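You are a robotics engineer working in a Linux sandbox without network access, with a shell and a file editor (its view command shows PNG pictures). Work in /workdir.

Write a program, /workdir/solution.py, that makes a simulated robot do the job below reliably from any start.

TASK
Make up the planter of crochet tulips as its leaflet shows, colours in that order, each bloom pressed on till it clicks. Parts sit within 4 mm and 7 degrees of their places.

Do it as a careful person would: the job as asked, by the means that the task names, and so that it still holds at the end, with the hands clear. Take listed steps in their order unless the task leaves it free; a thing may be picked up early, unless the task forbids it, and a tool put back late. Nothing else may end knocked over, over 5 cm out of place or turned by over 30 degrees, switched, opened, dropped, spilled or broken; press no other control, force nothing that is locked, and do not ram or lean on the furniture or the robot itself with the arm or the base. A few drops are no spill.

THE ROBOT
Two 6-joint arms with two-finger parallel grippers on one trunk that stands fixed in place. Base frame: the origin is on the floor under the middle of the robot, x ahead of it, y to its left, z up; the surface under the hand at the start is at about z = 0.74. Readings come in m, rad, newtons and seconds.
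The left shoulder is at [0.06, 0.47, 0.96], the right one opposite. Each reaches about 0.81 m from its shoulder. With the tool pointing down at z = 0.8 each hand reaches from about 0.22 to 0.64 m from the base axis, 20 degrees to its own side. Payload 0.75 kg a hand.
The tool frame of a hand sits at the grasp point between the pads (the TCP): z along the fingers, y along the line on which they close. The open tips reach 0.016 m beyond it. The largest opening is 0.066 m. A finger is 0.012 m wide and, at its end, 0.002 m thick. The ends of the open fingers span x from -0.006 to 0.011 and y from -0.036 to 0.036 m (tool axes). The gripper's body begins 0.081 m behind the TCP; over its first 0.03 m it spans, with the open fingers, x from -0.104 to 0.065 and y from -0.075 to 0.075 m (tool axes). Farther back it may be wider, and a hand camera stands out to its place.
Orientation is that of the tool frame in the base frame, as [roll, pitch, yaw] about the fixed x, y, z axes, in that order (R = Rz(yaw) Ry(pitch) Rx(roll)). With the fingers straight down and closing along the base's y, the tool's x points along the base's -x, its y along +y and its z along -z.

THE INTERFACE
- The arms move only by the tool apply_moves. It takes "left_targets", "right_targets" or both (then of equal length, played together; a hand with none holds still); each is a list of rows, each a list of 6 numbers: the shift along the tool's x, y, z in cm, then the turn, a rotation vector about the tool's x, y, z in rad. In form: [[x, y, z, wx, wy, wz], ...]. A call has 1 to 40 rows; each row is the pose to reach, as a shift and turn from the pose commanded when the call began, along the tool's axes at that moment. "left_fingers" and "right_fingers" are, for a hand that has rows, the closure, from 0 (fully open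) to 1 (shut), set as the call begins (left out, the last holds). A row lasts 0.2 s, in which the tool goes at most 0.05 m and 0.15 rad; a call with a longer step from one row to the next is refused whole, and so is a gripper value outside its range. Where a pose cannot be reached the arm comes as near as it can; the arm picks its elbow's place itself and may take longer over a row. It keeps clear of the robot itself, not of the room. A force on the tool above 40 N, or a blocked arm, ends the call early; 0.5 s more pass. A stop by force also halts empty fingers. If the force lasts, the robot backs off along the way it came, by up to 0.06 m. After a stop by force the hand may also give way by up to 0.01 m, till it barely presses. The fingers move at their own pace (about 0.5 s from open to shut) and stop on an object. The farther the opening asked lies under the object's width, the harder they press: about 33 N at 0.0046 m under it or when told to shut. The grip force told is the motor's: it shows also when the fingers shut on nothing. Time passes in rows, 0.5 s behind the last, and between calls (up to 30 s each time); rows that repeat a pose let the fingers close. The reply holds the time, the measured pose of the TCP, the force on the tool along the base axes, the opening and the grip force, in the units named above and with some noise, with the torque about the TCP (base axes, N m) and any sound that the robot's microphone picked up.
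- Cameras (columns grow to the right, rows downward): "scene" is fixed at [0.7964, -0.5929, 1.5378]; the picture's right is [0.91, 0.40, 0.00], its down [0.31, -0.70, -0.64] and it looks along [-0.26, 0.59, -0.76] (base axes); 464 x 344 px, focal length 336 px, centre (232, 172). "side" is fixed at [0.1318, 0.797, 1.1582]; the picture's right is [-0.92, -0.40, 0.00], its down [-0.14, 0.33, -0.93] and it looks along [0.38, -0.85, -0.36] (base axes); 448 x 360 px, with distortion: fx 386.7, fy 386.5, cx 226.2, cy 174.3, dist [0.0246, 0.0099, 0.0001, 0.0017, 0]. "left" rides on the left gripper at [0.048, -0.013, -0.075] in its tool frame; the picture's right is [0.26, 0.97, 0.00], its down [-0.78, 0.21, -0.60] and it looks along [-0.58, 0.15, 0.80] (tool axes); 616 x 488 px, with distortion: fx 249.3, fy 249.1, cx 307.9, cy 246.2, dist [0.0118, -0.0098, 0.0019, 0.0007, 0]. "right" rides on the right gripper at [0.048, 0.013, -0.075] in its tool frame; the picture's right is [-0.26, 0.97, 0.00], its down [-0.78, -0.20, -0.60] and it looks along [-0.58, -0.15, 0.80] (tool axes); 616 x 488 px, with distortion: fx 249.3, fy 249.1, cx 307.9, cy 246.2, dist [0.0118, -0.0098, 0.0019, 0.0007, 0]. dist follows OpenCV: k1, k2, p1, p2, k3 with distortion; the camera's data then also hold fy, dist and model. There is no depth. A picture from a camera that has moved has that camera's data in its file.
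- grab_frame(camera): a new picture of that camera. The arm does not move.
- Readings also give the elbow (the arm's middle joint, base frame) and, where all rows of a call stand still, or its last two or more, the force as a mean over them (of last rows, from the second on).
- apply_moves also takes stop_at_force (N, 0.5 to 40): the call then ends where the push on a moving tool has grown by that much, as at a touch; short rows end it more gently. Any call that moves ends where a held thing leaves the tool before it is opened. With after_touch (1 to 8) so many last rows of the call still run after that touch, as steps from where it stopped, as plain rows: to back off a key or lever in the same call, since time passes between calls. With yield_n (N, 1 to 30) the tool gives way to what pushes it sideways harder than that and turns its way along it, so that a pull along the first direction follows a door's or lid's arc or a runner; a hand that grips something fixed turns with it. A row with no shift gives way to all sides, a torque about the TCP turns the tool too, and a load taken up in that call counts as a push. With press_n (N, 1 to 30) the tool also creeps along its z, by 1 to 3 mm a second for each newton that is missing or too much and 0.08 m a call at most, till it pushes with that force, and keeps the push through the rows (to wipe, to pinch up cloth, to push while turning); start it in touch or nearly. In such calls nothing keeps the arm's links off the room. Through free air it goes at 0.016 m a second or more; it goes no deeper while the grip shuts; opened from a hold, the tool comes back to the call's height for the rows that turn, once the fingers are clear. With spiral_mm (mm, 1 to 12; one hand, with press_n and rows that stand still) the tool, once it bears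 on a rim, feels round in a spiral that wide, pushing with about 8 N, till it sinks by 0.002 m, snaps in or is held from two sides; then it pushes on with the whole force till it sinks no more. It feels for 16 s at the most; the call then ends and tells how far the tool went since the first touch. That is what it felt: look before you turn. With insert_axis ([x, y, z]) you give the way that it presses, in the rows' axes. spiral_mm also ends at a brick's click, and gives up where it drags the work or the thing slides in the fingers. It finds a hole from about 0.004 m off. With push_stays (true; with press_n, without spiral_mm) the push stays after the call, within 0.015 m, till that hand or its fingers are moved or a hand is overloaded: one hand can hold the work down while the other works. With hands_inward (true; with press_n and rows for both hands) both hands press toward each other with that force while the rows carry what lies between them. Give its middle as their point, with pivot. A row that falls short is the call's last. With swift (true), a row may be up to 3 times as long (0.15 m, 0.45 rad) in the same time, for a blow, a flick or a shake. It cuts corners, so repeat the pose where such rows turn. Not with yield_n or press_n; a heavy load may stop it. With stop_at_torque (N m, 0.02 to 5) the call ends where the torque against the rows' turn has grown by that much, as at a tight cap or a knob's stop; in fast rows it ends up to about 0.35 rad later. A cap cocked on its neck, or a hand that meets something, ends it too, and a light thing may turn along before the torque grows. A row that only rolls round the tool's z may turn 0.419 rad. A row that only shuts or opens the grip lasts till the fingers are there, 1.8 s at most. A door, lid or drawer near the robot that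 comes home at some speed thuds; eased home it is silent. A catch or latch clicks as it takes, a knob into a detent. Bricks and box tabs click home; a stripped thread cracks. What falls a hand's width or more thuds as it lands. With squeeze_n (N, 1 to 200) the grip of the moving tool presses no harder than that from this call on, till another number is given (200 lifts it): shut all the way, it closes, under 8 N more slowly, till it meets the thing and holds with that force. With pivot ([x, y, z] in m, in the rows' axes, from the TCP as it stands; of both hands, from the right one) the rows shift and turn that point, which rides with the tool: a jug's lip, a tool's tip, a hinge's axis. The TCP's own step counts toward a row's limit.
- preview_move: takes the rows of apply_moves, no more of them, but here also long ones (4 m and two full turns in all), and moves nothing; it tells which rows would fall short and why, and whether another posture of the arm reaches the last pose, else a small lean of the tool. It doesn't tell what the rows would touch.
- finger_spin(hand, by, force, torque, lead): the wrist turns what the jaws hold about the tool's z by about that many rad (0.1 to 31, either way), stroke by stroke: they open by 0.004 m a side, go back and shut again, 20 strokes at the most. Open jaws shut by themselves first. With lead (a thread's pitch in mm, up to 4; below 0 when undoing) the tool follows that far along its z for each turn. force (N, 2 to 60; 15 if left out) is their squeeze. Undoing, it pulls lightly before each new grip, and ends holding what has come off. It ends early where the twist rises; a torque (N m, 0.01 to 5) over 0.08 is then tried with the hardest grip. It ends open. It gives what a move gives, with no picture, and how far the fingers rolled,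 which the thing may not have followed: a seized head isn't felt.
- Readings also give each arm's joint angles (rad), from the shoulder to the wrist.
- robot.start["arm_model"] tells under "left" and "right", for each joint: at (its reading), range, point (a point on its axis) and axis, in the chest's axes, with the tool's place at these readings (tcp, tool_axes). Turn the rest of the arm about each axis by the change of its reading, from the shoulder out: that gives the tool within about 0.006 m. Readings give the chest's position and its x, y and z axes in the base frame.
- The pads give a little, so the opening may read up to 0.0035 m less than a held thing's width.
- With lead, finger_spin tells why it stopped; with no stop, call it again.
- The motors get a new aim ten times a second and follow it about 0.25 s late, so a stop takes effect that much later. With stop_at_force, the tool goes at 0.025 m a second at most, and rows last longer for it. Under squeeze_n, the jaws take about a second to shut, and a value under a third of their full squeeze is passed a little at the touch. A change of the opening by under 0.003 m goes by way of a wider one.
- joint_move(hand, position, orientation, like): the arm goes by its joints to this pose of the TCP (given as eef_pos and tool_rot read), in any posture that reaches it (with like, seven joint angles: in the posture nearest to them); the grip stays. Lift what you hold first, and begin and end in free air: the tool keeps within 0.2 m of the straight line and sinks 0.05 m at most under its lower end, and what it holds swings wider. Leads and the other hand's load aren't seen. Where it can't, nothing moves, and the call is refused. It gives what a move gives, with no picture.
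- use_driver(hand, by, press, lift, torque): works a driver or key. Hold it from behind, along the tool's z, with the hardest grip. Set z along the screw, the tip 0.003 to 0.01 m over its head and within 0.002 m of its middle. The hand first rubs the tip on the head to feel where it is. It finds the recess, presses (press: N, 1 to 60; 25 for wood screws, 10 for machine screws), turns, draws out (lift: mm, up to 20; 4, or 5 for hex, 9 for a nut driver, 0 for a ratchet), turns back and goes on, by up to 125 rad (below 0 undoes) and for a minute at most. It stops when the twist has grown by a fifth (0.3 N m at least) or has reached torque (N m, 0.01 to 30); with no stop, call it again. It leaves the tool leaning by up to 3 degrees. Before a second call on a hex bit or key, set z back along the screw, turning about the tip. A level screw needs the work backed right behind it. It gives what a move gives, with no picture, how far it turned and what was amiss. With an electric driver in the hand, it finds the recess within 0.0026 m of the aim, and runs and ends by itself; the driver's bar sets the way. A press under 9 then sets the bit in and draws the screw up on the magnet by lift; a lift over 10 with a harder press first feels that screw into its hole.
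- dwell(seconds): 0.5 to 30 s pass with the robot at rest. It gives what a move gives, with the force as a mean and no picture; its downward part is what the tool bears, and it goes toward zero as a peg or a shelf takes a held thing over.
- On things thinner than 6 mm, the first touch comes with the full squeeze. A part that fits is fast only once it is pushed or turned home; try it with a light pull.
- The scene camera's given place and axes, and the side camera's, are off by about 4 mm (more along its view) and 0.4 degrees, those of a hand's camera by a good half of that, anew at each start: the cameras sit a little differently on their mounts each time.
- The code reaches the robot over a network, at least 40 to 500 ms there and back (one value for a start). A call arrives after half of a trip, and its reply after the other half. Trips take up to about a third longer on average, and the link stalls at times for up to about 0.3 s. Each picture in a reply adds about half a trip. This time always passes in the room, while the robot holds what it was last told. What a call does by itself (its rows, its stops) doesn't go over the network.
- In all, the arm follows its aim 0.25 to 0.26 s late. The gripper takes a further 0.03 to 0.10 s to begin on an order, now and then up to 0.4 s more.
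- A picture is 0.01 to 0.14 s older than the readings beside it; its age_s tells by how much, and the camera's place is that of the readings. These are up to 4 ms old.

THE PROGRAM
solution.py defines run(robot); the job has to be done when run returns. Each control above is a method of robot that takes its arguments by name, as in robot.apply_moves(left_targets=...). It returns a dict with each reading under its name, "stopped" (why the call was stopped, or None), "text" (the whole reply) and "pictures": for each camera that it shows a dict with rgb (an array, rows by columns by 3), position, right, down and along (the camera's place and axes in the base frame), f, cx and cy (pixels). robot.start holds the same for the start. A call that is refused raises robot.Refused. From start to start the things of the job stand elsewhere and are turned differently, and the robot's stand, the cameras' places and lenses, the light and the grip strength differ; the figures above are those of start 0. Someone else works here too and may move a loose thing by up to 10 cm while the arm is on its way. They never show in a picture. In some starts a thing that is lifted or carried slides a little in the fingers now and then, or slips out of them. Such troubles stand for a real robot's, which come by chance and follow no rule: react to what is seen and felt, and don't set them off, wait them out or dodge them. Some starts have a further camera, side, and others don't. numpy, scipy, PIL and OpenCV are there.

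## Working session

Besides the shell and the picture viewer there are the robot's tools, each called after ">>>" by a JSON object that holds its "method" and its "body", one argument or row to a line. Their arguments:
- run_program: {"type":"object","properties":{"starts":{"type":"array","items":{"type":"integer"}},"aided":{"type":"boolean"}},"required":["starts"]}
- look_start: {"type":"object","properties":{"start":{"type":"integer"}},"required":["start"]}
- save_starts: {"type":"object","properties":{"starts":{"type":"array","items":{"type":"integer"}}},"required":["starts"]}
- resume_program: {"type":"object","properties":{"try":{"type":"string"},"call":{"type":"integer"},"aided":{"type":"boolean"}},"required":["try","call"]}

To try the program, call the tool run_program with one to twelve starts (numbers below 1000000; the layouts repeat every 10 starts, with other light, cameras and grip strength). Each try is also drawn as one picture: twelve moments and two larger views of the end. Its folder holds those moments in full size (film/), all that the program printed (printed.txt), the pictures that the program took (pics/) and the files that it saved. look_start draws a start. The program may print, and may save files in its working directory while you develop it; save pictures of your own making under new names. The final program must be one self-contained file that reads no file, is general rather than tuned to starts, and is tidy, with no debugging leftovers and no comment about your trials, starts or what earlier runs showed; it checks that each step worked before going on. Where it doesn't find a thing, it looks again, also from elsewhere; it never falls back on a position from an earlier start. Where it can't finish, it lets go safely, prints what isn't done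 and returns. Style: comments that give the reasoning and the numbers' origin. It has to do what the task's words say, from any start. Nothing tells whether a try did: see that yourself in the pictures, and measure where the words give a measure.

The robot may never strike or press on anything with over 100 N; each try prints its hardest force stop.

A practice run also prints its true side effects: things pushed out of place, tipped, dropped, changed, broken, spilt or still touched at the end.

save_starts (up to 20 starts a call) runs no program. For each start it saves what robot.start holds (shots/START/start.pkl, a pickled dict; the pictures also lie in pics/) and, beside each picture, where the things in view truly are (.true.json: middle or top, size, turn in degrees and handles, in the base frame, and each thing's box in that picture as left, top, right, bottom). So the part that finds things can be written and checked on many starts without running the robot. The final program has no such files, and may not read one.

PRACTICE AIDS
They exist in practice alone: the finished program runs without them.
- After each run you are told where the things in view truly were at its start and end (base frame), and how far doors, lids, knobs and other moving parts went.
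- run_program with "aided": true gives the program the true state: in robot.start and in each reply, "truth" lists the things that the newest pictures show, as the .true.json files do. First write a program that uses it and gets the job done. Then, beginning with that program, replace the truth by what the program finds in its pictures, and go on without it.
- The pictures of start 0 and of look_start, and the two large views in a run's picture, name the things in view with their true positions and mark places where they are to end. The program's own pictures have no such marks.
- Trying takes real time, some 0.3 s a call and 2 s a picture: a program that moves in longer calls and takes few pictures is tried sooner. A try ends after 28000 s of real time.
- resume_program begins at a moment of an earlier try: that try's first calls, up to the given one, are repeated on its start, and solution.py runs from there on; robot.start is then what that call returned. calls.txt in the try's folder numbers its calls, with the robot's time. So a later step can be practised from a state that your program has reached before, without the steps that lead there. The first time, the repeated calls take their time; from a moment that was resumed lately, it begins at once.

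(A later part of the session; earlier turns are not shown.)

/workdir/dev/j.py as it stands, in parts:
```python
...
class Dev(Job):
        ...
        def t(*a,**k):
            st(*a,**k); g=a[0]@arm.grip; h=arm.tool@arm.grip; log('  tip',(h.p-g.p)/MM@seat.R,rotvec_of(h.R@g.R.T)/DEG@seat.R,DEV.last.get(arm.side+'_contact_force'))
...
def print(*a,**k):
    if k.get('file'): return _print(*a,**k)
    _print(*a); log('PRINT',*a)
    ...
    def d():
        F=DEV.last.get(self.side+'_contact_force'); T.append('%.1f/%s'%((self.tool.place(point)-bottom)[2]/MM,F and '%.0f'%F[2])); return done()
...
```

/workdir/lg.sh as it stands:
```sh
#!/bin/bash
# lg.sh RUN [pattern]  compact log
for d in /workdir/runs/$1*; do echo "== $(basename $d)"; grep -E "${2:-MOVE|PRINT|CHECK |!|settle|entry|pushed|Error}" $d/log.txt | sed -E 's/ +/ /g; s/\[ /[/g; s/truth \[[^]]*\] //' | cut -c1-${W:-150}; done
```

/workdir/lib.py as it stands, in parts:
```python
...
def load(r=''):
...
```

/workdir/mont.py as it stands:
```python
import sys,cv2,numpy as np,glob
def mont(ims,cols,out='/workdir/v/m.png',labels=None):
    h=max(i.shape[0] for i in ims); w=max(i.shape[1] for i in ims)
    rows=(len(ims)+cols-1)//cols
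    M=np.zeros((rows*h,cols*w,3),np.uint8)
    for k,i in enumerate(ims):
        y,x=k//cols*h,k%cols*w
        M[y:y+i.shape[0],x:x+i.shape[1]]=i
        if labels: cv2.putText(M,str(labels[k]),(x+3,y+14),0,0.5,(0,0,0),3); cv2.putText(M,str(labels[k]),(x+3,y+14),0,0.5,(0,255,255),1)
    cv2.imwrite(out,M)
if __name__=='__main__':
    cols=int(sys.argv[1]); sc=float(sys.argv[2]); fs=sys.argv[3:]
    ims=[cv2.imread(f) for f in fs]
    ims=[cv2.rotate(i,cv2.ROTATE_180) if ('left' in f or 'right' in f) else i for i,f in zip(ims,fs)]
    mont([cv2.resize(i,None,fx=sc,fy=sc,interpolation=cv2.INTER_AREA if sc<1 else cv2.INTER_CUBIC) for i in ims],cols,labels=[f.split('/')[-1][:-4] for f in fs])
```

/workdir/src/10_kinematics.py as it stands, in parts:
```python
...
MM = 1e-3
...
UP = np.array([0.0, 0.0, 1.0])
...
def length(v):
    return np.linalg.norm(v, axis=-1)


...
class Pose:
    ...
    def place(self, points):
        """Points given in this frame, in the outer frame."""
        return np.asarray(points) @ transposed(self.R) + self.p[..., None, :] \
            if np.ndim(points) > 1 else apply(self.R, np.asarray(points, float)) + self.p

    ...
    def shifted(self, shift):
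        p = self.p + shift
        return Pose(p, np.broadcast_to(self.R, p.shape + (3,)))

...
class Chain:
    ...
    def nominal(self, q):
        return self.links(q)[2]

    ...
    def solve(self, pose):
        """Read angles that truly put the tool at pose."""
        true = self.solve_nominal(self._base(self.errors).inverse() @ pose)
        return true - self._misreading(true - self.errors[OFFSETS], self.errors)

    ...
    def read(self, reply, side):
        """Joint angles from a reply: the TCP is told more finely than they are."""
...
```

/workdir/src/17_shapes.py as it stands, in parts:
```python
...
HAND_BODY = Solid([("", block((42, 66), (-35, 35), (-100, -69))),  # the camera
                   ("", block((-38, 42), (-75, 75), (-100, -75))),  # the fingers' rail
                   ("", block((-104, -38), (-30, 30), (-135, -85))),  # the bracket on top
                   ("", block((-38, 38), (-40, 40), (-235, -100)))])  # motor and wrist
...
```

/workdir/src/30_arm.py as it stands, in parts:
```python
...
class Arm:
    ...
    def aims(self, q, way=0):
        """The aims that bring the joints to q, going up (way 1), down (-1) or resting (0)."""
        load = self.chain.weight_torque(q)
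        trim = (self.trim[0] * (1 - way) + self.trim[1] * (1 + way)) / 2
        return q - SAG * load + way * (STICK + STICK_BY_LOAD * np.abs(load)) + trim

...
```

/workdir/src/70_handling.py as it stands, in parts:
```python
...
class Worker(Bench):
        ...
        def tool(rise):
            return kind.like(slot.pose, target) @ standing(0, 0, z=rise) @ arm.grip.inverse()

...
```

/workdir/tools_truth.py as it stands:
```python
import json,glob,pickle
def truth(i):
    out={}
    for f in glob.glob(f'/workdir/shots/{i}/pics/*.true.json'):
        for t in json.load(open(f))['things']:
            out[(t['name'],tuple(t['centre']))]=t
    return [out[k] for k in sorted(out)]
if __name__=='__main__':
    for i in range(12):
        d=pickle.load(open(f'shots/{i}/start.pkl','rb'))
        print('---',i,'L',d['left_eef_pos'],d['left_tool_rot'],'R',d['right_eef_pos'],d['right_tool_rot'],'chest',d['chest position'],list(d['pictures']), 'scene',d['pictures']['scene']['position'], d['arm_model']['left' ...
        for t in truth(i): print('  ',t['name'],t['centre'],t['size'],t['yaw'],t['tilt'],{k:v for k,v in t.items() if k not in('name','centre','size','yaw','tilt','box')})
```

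>>> {"method": "run_program", "body": {
  "starts": [13,18,17,10],
  "aided": true
}}

```text
start 13: the program ran to its end; ended at 622 s after 276 calls; force stops 0; side effects: none; picture: runs/047_start13/film.png
truly, at the start (base frame, m): clay planter middle [0.614, 0.125, 0.763], turned -92.0 degrees; soil pad middle [0.444, 0.073, 0.766], turned 88.0 degrees; tulip stem middle [0.442, 0.348, 0.814], turned -96.0 degrees; leaf pair middle [0.43, 0.582, 0.776], turned -70.0 degrees; tulip stem middle [0.481, 0.343, 0.814], turned -96.0 degrees; leaf pair middle [0.449, 0.494, 0.776], turned -157.0 degrees; tulip stem middle [0.527, 0.337, 0.814], turned -96.0 degrees; leaf pair middle [0.782, 0.479, 0.776], turned 158.0 degrees; tulip stem middle [0.565, 0.334, 0.814], turned -96.0 degrees; leaf pair middle [0.713, 0.41, 0.776], turned 2.0 degrees; tulip stem middle [0.608, 0.327, 0.814], turned -96.0 degrees; leaf pair middle [0.555, 0.427, 0.776], turned -130.0 degrees; crochet toadstool middle [0.517, 0.222, 0.769], turned -120.0 degrees; tulip bloom middle [0.282, 0.041, 0.76], turned 172.0 degrees; tulip bloom middle [0.726, -0.18, 0.76], turned 17.0 degrees; tulip bloom middle [0.49, -0.265, 0.76], turned 145.0 degrees
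truly, at the end (base frame, m): clay planter middle [0.614, 0.125, 0.763], turned -92.0 degrees; soil pad middle [0.444, 0.073, 0.766], turned 88.0 degrees; tulip stem middle [0.442, 0.348, 0.814], turned -96.0 degrees; leaf pair middle [0.439, 0.585, 0.776], turned -57.0 degrees; tulip stem middle [0.481, 0.343, 0.814], turned -96.0 degrees; leaf pair middle [0.452, 0.494, 0.776], turned -172.0 degrees; tulip stem middle [0.527, 0.337, 0.814], turned -96.0 degrees; leaf pair middle [0.782, 0.479, 0.776], turned 158.0 degrees; tulip stem middle [0.565, 0.334, 0.814], turned -96.0 degrees; leaf pair middle [0.713, 0.41, 0.776], turned 2.0 degrees; tulip stem middle [0.608, 0.327, 0.814], turned -96.0 degrees; leaf pair middle [0.555, 0.427, 0.776], turned -130.0 degrees; crochet toadstool middle [0.517, 0.222, 0.769], turned -120.0 degrees; tulip bloom middle [0.282, 0.041, 0.76], turned 172.0 degrees; tulip bloom middle [0.726, -0.18, 0.76], turned 17.0 degrees; tulip bloom middle [0.49, -0.265, 0.76], turned 145.0 degrees
The leaflet shows, from the left: red, yellow, purple, white, pink

start 18: the program ran to its end; ended at 866 s after 346 calls; force stops 0; side effects: none; picture: runs/047_start18/film.png
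truly, at the start (base frame, m): clay planter middle [0.552, -0.06, 0.763], turned 96.0 degrees; soil pad middle [0.445, 0.05, 0.766], turned -90.0 degrees; tulip stem middle [0.471, 0.261, 0.814], turned -94.0 degrees; leaf pair middle [0.522, 0.429, 0.776], turned 74.0 degrees; tulip stem middle [0.51, 0.258, 0.814], turned -94.0 degrees; leaf pair middle [0.532, 0.152, 0.776], turned 177.0 degrees; tulip stem middle [0.556, 0.253, 0.814], turned -94.0 degrees; leaf pair middle [0.292, 0.219, 0.776], turned 61.0 degrees; tulip stem middle [0.594, 0.252, 0.814], turned -94.0 degrees; leaf pair middle [0.623, 0.383, 0.776], turned -104.0 degrees; tulip stem middle [0.637, 0.246, 0.814], turned -94.0 degrees; leaf pair middle [0.382, 0.434, 0.776], turned 154.0 degrees; crochet toadstool middle [0.676, 0.141, 0.769], turned -6.0 degrees; tulip bloom middle [0.674, -0.175, 0.76], turned 35.0 degrees; tulip bloom middle [0.384, -0.167, 0.76], turned -82.0 degrees; tulip bloom middle [0.674, 0.052, 0.76], turned -55.0 degrees
truly, at the end (base frame, m): clay planter middle [0.552, -0.06, 0.763], turned 96.0 degrees; soil pad middle [0.445, 0.05, 0.766], turned -90.0 degrees; tulip stem middle [0.471, 0.261, 0.814], turned -94.0 degrees; leaf pair middle [0.522, 0.429, 0.776], turned 74.0 degrees; tulip stem middle [0.51, 0.258, 0.814], turned -94.0 degrees; leaf pair middle [0.532, 0.152, 0.776], turned 177.0 degrees; tulip stem middle [0.556, 0.253, 0.814], turned -94.0 degrees; leaf pair middle [0.292, 0.219, 0.776], turned 61.0 degrees; tulip stem middle [0.594, 0.252, 0.814], turned -94.0 degrees; leaf pair middle [0.623, 0.383, 0.776], turned -104.0 degrees; tulip stem middle [0.637, 0.246, 0.814], turned -94.0 degrees; leaf pair middle [0.385, 0.437, 0.776],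 turned 178.0 degrees; crochet toadstool middle [0.676, 0.141, 0.769], turned -6.0 degrees; tulip bloom middle [0.674, -0.175, 0.76], turned 35.0 degrees; tulip bloom middle [0.384, -0.167, 0.76], turned -82.0 degrees; tulip bloom middle [0.674, 0.052, 0.76], turned -55.0 degrees
The leaflet shows, from the left: red, yellow, purple, white, pink

start 17: the program ran to its end; ended at 872 s after 345 calls; force stops 0; side effects: none; picture: runs/047_start17/film.png
truly, at the start (base frame, m): clay planter middle [0.566, -0.049, 0.763], turned -90.0 degrees; soil pad middle [0.37, -0.101, 0.766], turned 90.0 degrees; tulip stem middle [0.484, 0.203, 0.814], turned -95.0 degrees; leaf pair middle [0.315, 0.316, 0.776], turned 87.0 degrees; tulip stem middle [0.523, 0.198, 0.814], turned -95.0 degrees; leaf pair middle [0.417, 0.376, 0.776], turned -30.0 degrees; tulip stem middle [0.569, 0.193, 0.814], turned -95.0 degrees; leaf pair middle [0.758, 0.277, 0.776], turned 51.0 degrees; tulip stem middle [0.607, 0.192, 0.814], turned -95.0 degrees; leaf pair middle [0.209, 0.154, 0.776], turned -130.0 degrees; tulip stem middle [0.65, 0.185, 0.814], turned -95.0 degrees; leaf pair middle [0.641, 0.388, 0.776], turned -10.0 degrees; crochet toadstool middle [0.557, 0.272, 0.769], turned 133.0 degrees; tulip bloom middle [0.488, -0.346, 0.76], turned -44.0 degrees; tulip bloom middle [0.443, -0.244, 0.76], turned -79.0 degrees; tulip bloom middle [0.639, -0.07, 0.76], turned 5.0 degrees
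truly, at the end (base frame, m): clay planter middle [0.566, -0.049, 0.763], turned -90.0 degrees; soil pad middle [0.37, -0.101, 0.766], turned 90.0 degrees; tulip stem middle [0.484, 0.203, 0.814], turned -95.0 degrees; leaf pair middle [0.315, 0.316, 0.776], turned 87.0 degrees; tulip stem middle [0.523, 0.198, 0.814], turned -95.0 degrees; leaf pair middle [0.43, 0.382, 0.776], turned -19.0 degrees; tulip stem middle [0.569, 0.193, 0.814], turned -95.0 degrees; leaf pair middle [0.758, 0.277, 0.776], turned 51.0 degrees; tulip stem middle [0.607, 0.192, 0.814], turned -95.0 degrees; leaf pair middle [0.209, 0.154, 0.776], turned -130.0 degrees; tulip stem middle [0.65, 0.185, 0.814], turned -95.0 degrees; leaf pair middle [0.641, 0.388, 0.776], turned -10.0 degrees; crochet toadstool middle [0.557, 0.272, 0.769], turned 133.0 degrees; tulip bloom middle [0.488, -0.346, 0.76], turned -44.0 degrees; tulip bloom middle [0.443, -0.244, 0.76], turned -79.0 degrees; tulip bloom middle [0.639, -0.07, 0.76], turned 5.0 degrees
The leaflet shows, from the left: red, yellow, purple, white, pink

start 10: the program ran to its end; ended at 887 s after 337 calls; force stops 0; side effects: none; picture: runs/047_start10/film.png
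truly, at the start (base frame, m): clay planter middle [0.561, -0.029, 0.763], turned -94.0 degrees; soil pad middle [0.449, -0.032, 0.766], turned -95.0 degrees; tulip stem middle [0.484, 0.173, 0.814], turned -87.0 degrees; leaf pair middle [0.385, 0.372, 0.776], turned 102.0 degrees; tulip stem middle [0.524, 0.174, 0.814], turned -87.0 degrees; leaf pair middle [0.629, 0.311, 0.776], turned 122.0 degrees; tulip stem middle [0.57, 0.175, 0.814], turned -87.0 degrees; leaf pair middle [0.752, 0.285, 0.776], turned -144.0 degrees; tulip stem middle [0.608, 0.178, 0.814], turned -87.0 degrees; leaf pair middle [0.435, 0.265, 0.776], turned -83.0 degrees; tulip stem middle [0.651, 0.177, 0.814], turned -87.0 degrees; leaf pair middle [0.543, 0.359, 0.776], turned -13.0 degrees; crochet toadstool middle [0.364, 0.159, 0.769], turned 75.0 degrees; tulip bloom middle [0.646, -0.225, 0.76], turned 17.0 degrees; tulip bloom middle [0.481, -0.249, 0.76], turned 111.0 degrees; tulip bloom middle [0.545, -0.308, 0.76], turned 111.0 degrees
truly, at the end (base frame, m): clay planter middle [0.561, -0.029, 0.763], turned -94.0 degrees; soil pad middle [0.449, -0.032, 0.766], turned -95.0 degrees; tulip stem middle [0.484, 0.173, 0.814], turned -87.0 degrees; leaf pair middle [0.385, 0.372, 0.776], turned 102.0 degrees; tulip stem middle [0.524, 0.174, 0.814], turned -87.0 degrees; leaf pair middle [0.629, 0.311, 0.776], turned 122.0 degrees; tulip stem middle [0.57, 0.175, 0.814], turned -87.0 degrees; leaf pair middle [0.752, 0.285, 0.776], turned -144.0 degrees; tulip stem middle [0.608, 0.178, 0.814], turned -87.0 degrees; leaf pair middle [0.435, 0.265, 0.776], turned -83.0 degrees; tulip stem middle [0.651, 0.177, 0.814], turned -87.0 degrees; leaf pair middle [0.548, 0.359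, 0.776], turned -14.0 degrees; crochet toadstool middle [0.364, 0.159, 0.769], turned 75.0 degrees; tulip bloom middle [0.646, -0.225, 0.76], turned 17.0 degrees; tulip bloom middle [0.481, -0.249, 0.76], turned 111.0 degrees; tulip bloom middle [0.545, -0.308, 0.76], turned 111.0 degrees
The leaflet shows, from the left: red, yellow, purple, white, pink
```

```bash
cd /workdir; W=200 ./lg.sh 047 'ROLL|PRINT T'
```

```text
== 047_start10
[66 146s] PRINT The leaflet shows, from the left: red, yellow, purple, white, pink
[93 252s] ROLL 0 200 left 36 -1/t1/17.4 -1/t1/17.4 -0/t27/17.4 -0/t1/17.4 -0/t1/17.0 -0/t1/17.0
[121 326s] ROLL 5 200 left 36 -6/t0/17.0 -6/t0/17.0 -5/t25/17.0 -6/t1/17.0 -6/t0/17.0 -6/t0/17.0
[153 407s] ROLL -5 200 left 36 5/t1/17.0 5/t1/17.0 5/t27/17.0 5/t1/17.0 5/t0/17.0 5/t0/17.0
[180 480s] ROLL 15 200 left 36 -16/t0/16.6 -16/t1/16.6 -16/t23/16.6 -16/t1/16.6 -16/t1/16.6 -17/t1/16.6
[207 554s] ROLL -15 200 left 36 14/t0/16.6 13/t0/16.6 12/t27/16.6 13/t1/16.6 13/t0/16.6 14/t0/16.6
[237 631s] ROLL 0 10 left 36 -0/t0/17.8 -0/t0/17.8 -1/t25/17.8 -1/t0/17.8 -1/t0/17.8 -0/t0/17.8
[264 704s] ROLL 5 10 left 36 -5/t0/17.8 -6/t1/17.8 -6/t24/17.8 -6/t1/17.8 -6/t1/17.8 -6/t1/17.8
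[292 779s] ROLL -5 10 left 36 5/t0/17.8 4/t0/17.8 4/t26/17.8 5/t0/17.8 5/t0/17.8 4/t0/17.8
[324 860s] ROLL 10 200 left 36 -12/t1/17.0 -11/t1/17.0 -11/t24/17.0 -12/t2/17.0 -12/t1/16.6 -12/t1/16.6
[336 881s] ROLL trouble the hand missed the leaf pair
[337 887s] ROLL 10 10 left 36
== 047_start13
[66 117s] PRINT The leaflet shows, from the left: red, yellow, purple, white, pink
[66 117s] ROLL none 0
[66 117s] ROLL none 5
[66 117s] ROLL none -5
[94 213s] ROLL 15 200 left 36 -15/t0/16.7 -15/t1/16.5 -16/t26/16.5 -15/t2/16.5 -15/t2/16.5 -15/t2/16.5
[124 281s] ROLL -15 200 left 36 14/t1/16.7 14/t2/16.7 21/t23/16.5 21/t2/16.5 21/t3/16.2 21/t3/16.2
[153 345s] ROLL 0 10 left 36 0/t0/17.8 0/t0/17.8 0/t26/17.8 1/t0/17.8 1/t0/17.8 1/t0/17.8
[186 419s] ROLL 5 10 left 36 -4/t0/17.8 -5/t0/17.8 -5/t28/17.8 -5/t0/17.8 -4/t1/17.8 -4/t1/17.8
[216 487s] ROLL -5 10 left 36 6/t0/17.8 6/t0/17.8 10/t25/17.5 10/t0/17.5 10/t0/17.5 10/t0/17.5
[245 554s] ROLL 10 200 left 36 -10/t0/17.0 -10/t0/17.0 -11/t24/17.0 -10/t1/17.0 -10/t1/17.0 -10/t1/17.0
[276 622s] ROLL 10 10 left 40 -10/t0/17.5 -10/t0/17.5 -10/t24/17.5 -10/t1/17.5 -10/t1/17.5 -10/t1/17.5
== 047_start17
[66 131s] PRINT The leaflet shows, from the left: red, yellow, purple, white, pink
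[94 235s] ROLL 0 200 left 36 0/t1/17.3 0/t1/17.3 0/t28/17.3 17/t1/16.6 17/t1/16.6 17/t1/16.6
[121 304s] ROLL 5 200 left 36 -5/t1/17.3 -5/t0/17.3 -4/t30/17.3 -5/t0/17.3 -5/t0/17.2 -5/t0/17.2
[148 373s] ROLL -5 200 left 36 6/t0/17.2 6/t0/17.2 6/t30/17.2 6/t0/17.2 6/t0/17.2 6/t0/17.2
[175 442s] ROLL 15 200 left 36 -16/t1/16.7 -15/t0/16.7 -16/t27/16.7 -15/t1/16.7 -16/t1/16.6 -16/t1/16.6
[202 511s] ROLL -15 200 left 36 12/t0/16.9 12/t1/16.9 11/t31/16.9 12/t1/16.9 12/t1/16.8 12/t1/16.8
[232 586s] ROLL 0 10 left 36 -0/t0/17.9 -0/t1/17.9 -1/t29/17.9 -0/t0/17.9 -1/t0/17.9 -1/t0/17.9
[259 655s] ROLL 5 10 left 36 -6/t1/17.8 -5/t1/17.8 -5/t29/17.8 -6/t1/17.8 -6/t1/17.8 -6/t1/17.8
[291 732s] ROLL -5 10 left 36 5/t0/17.8 5/t0/17.8 4/t30/17.8 5/t0/17.8 5/t0/17.8 5/t0/17.8
[318 802s] ROLL 10 200 left 36 -11/t1/17.0 -11/t1/17.0 -11/t28/17.0 -11/t1/17.0 -11/t1/17.0 -11/t1/17.0
[345 871s] ROLL 10 10 left 36 -11/t0/17.5 -11/t0/17.5 -11/t26/17.5 -11/t1/17.5 -11/t0/17.5 -11/t0/17.5
== 047_start18
[66 133s] PRINT The leaflet shows, from the left: red, yellow, purple, white, pink
[96 237s] ROLL 0 200 left 36 -0/t0/17.4 0/t1/17.4 0/t22/17.4 0/t1/17.4 0/t1/17.3 0/t1/17.3
[123 306s] ROLL 5 200 left 36 -9/t0/17.1 -9/t0/17.1 -11/t22/16.9 -12/t1/16.9 -12/t1/16.9 -12/t2/16.9
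[152 376s] ROLL -5 200 left 36 13/t1/16.9 13/t1/16.9 13/t22/16.9 13/t0/16.9 13/t1/16.9 13/t1/16.8
[181 448s] ROLL 15 200 left 36 -16/t0/16.6 -17/t0/16.6 -16/t25/16.6 -17/t0/16.6 -17/t1/16.6 -17/t1/16.5
[208 516s] ROLL -15 200 left 36 16/t0/16.7 15/t1/16.7 16/t22/16.7 16/t1/16.6 17/t1/16.6 17/t1/16.6
[234 584s] ROLL 0 10 left 36 -0/t0/17.8 -0/t0/17.8 0/t24/17.8 -0/t0/17.8 -0/t0/17.8 -0/t0/17.8
[260 651s] ROLL 5 10 left 36 -6/t0/17.7 -6/t0/17.7 -6/t25/17.7 -5/t0/17.7 -6/t0/17.7 -6/t0/17.7
[288 721s] ROLL -5 10 left 36 6/t1/17.7 5/t0/17.7 6/t23/17.7 6/t1/17.7 6/t0/17.7 6/t0/17.7
[317 792s] ROLL 10 200 left 52 -13/t1/17.1 -13/t1/17.1 -11/t42/17.0 -13/t1/17.0 -13/t1/17.0 -13/t1/17.0
[346 866s] ROLL 10 10 left 52 -11/t0/17.5 -11/t0/17.5 -9/t43/17.5 -10/t0/17.5 -10/t0/17.5 -10/t0/17.5
```

```bash
cd /workdir && export OMP_NUM_THREADS=1 OPENBLAS_NUM_THREADS=1 && cat > /tmp/a.py <<'E'
exec(open('/workdir/lib.py').read())
def gap(t):
    P=t.place(HAND_BODY.skin); d=np.c_[P[:,0]-.17,P[:,2]-.833]
    return (np.where((d>0).all(1),length(d),d.max(1))).min()/MM
for s in range(10,20):
    link,V,st=load('046_start%d'%s); out=[]
    for k,v in enumerate(V):
        g,n=gap(v.arm.chain.tool(v.q)),gap(v.arm.chain.nominal(v.q))
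        if min(g,n)<40: out.append('%d%s:%.0f/%.0f'%(v.call,v.side[0],g,n))
    print(s,*out)
link,V,st=load('046_start19'); v=V[222]; t=v.arm.chain.tool(v.q).shifted(-21*MM*UP); q=v.arm.chain.solve(t); print(gap(t),gap(v.arm.chain.nominal(q)),gap(v.arm.chain.nominal(v.arm.aims(q))))
E
python3 /tmp/a.py; grep -h "fit.*\(STEM\|EYELETS\|PLANTER\) a" runs/046*/log.txt | grep -E "\] (LEAVES|STEM|TOADSTOOL|PAD|red|yellow|white|pink|purple) a.* (STEM|EYELETS|PLANTER) a" | sed -E 's/.*\] ([A-Za-z]+) a([0-9.]+) s([0-9]+).* (STEM|EYELETS|PLANTER) a.*/\1 \2/' | sort -k2 -n | head -30 | tr '\n' ' '
```

```text
10 116l:21/23 122l:34/36 151l:15/18 247l:41/39 522l:14/14 526l:28/31 629l:20/15 633l:22/22
11 444r:33/30 451r:21/18
12
13 145l:39/44 868r:53/39 873r:41/27
14 115l:38/37
15 452r:38/39 462r:27/30 907r:34/33 913r:27/27
16 142r:36/35 726r:34/31 734r:23/18
17 394l:30/25 460l:20/14 464l:28/24 518l:40/33 522l:35/29 798l:37/34 802l:36/33 822l:9/4 826l:41/39
18 453l:22/20 457l:21/18 536r:29/30 546l:21/19 552l:8/8
19 548l:23/19 604l:18/14 608l:19/18 657l:6/3 909l:-1/-1 930l:12/13 941l:-4/-5 944l:-2/-2 965l:10/12 976l:-5/-5 979l:-3/-3 1000l:12/14 1004l:-8/-6
-6.1739942125394744 -6.519441199718701 7.555299147699479
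LEAVES 0.12 LEAVES 0.16 LEAVES 0.18 LEAVES 0.20 LEAVES 0.22 LEAVES 0.22 LEAVES 0.31 TOADSTOOL 0.53 LEAVES 0.54 TOADSTOOL 0.55 white 0.55 TOADSTOOL 0.56 TOADSTOOL 0.56 white 0.56 TOADSTOOL 0.57 white 0.57 TOADSTOOL 0.58 white 0.58 TOADSTOOL 0.59 white 0.60 TOADSTOOL 0.61 white 0.61 LEAVES 0.62 LEAVES 0.62 TOADSTOOL 0.62 STEM 0.63 yellow 0.64 LEAVES 0.65 STEM 0.65 pink 0.65 
```

```bash
cd /workdir && grep -l -i "slipped\|leaves the tool\|left the" runs/*/log.txt runs/*/printed.txt 2>/dev/null | head; grep -h "  ! " runs/04*/log.txt | sed -E 's/^\[[^]]*\] +//' | sort | uniq -c | sort -rn | head; grep -H "PRINT" runs/04[3-6]*/log.txt | grep -v leaflet | sed -E 's/runs.//; s/.log.txt//' | awk -F'PRINT' '!s[$2 substr($1,1,12)]++' | cut -c1-130 | head -60
```

```text
runs/038_start5/log.txt
runs/043_start2/log.txt
runs/038_start5/printed.txt
runs/043_start2/printed.txt
     55 ! apply_moves ['heard: snap']
      3 ! apply_moves ['heard: thud']
      1 ! apply_moves ['stopped in row 12 (left hand): the held thing left the tool; the commanded pose is now the measured one']
043_start2:[143 367s] PRINT Trouble: the pad did not go in.
043_start2:[179 487s] PRINT Trouble: the pad slipped out of the fingers.
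043_start2:[179 487s] PRINT Giving up: too much went wrong
043_start3:[462 816s] PRINT Trouble: there is no way to fit the leaf pair.
043_start3:[463 851s] PRINT Giving up: too much went wrong
043_start5:[723 1328s] PRINT Trouble: the white bloom can't be made out in the fingers.
043_start5:[753 1431s] PRINT Giving up: too much went wrong
043_start7:[147 341s] PRINT Trouble: the pad did not go in.
043_start7:[210 495s] PRINT Giving up: too much went wrong
044_start2:[812 1830s] PRINT END done=17/17
044_start3:[162 348s] PRINT The toadstool has left its place.
044_start3:[303 618s] PRINT Trouble: the right arm has no place to watch from.
044_start3:[309 649s] PRINT Giving up: too much went wrong
044_start7:[250 536s] PRINT Trouble: something keeps the hand from the stem.
044_start8:[180 397s] PRINT Trouble: the pad did not go in.
044_start8:[994 1894s] PRINT END done=16/17
045_start3:[151 322s] PRINT 0 [57.   8.5 86.9] room 66 [([0.517, 0.222, 0.769], 0)]
045_start3:[153 325s] PRINT 4 [56.2 11.  86.6] room 68 [([0.517, 0.222, 0.769], 0)]
045_start3:[155 327s] PRINT 8 [55.  13.5 86.2] room 63 [([0.517, 0.222, 0.769], 0)]
045_start3:[157 330s] PRINT 12 [53.8 16.1 85.8] room 49 [([0.517, 0.222, 0.769], 0)]
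045_start3:[159 332s] PRINT 16 [52.7 18.7 85.9] room 38 [([0.517, 0.222, 0.769], 0)]
045_start3:[161 335s] PRINT 20 [51.3 21.3 85.9] room 32 [([0.459, 0.271, 0.752], 70)]
045_start3:[163 337s] PRINT 24 [50.1 23.9 85.7] room 30 [([0.459, 0.271, 0.752], 70)]
045_start3:[165 340s] PRINT 28 [48.6 26.3 85.9] room 38 [([0.459, 0.271, 0.752], 70)]
045_start3:[167 343s] PRINT 32 [47.  29.2 86.1] room 66 [([0.459, 0.271, 0.752], 70)]
045_start3:[169 346s] PRINT 36 [45.5 31.6 86.3] room 90 [([0.459, 0.271, 0.752], 70)]
045_start3:[171 348s] PRINT 40 [44.6 32.7 86.3] room 103 [([0.459, 0.271, 0.752], 70)]
046_start10:[176 453s] PRINT Trouble: the pad did not go in.
046_start10:[933 2125s] PRINT Trouble: the white bloom is not where it was.
046_start10:[1064 2420s] PRINT Trouble: there is no way to fit the pink bloom.
046_start10:[1064 2420s] PRINT Giving up: too much went wrong
046_start11:[888 1886s] PRINT Trouble: no hand can get at the purple bloom.
046_start11:[889 1893s] PRINT Trouble: there is no way to fit the pink bloom.
046_start11:[889 1893s] PRINT Giving up: too much went wrong
046_start12:[98 214s] PRINT Trouble: something keeps the hand from the red bloom.
046_start12:[798 1539s] PRINT Trouble: no hand can get at the pad.
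046_start12:[911 1798s] PRINT END done=16/17
046_start13:[457 854s] PRINT Trouble: no hand can get at the leaf pair.
046_start13:[694 1271s] PRINT Trouble: there is no free way for the left arm.
046_start13:[694 1271s] PRINT While backing off: there is no free way for the left arm.
046_start13:[939 1721s] PRINT Trouble: the pink bloom is not where it was.
046_start13:[939 1721s] PRINT Giving up: too much went wrong
046_start14:[897 1765s] PRINT Trouble: the pink bloom is not where it was.
046_start14:[959 1892s] PRINT Trouble: no hand can get at the pink bloom.
046_start14:[959 1892s] PRINT Trouble: there is no way to fit the toadstool.
046_start14:[959 1892s] PRINT Giving up: too much went wrong
046_start15:[393 833s] PRINT Trouble: the hand missed the leaf pair.
046_start15:[817 1771s] PRINT The toadstool has left its place.
046_start15:[817 1771s] PRINT Trouble: the toadstool is not where it was.
046_start15:[955 2095s] PRINT END done=17/17
046_start16:[69 178s] PRINT The pink bloom has left its place.
046_start16:[69 178s] PRINT Trouble: the pink bloom is not where it was.
046_start16:[525 1131s] PRINT Trouble: something keeps the hand from the leaf pair.
046_start16:[1022 2201s] PRINT END done=16/17
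046_start17:[1143 2468s] PRINT Trouble: no hand can get at the pad.
046_start17:[1157 2527s] PRINT END done=15/17
046_start18:[474 1014s] PRINT Trouble: the left arm can't go straight there.
046_start18:[512 1105s] PRINT Trouble: the leaf pair did not go in.
046_start18:[591 1286s] PRINT Trouble: there is no way to move the leaf pair.
046_start18:[591 1286s] PRINT Giving up: too much went wrong
```

```bash
cd /workdir && wc -l src/*.py
```

```text
   286 src/10_kinematics.py
    45 src/15_colours.py
   140 src/17_shapes.py
   225 src/20_calibration.py
   272 src/30_arm.py
   154 src/40_fitting.py
   193 src/42_kinds.py
   131 src/45_finding.py
   273 src/50_planning.py
   197 src/60_bench.py
   301 src/70_handling.py
   244 src/80_job.py
   149 src/85_run.py
  2610 total
```

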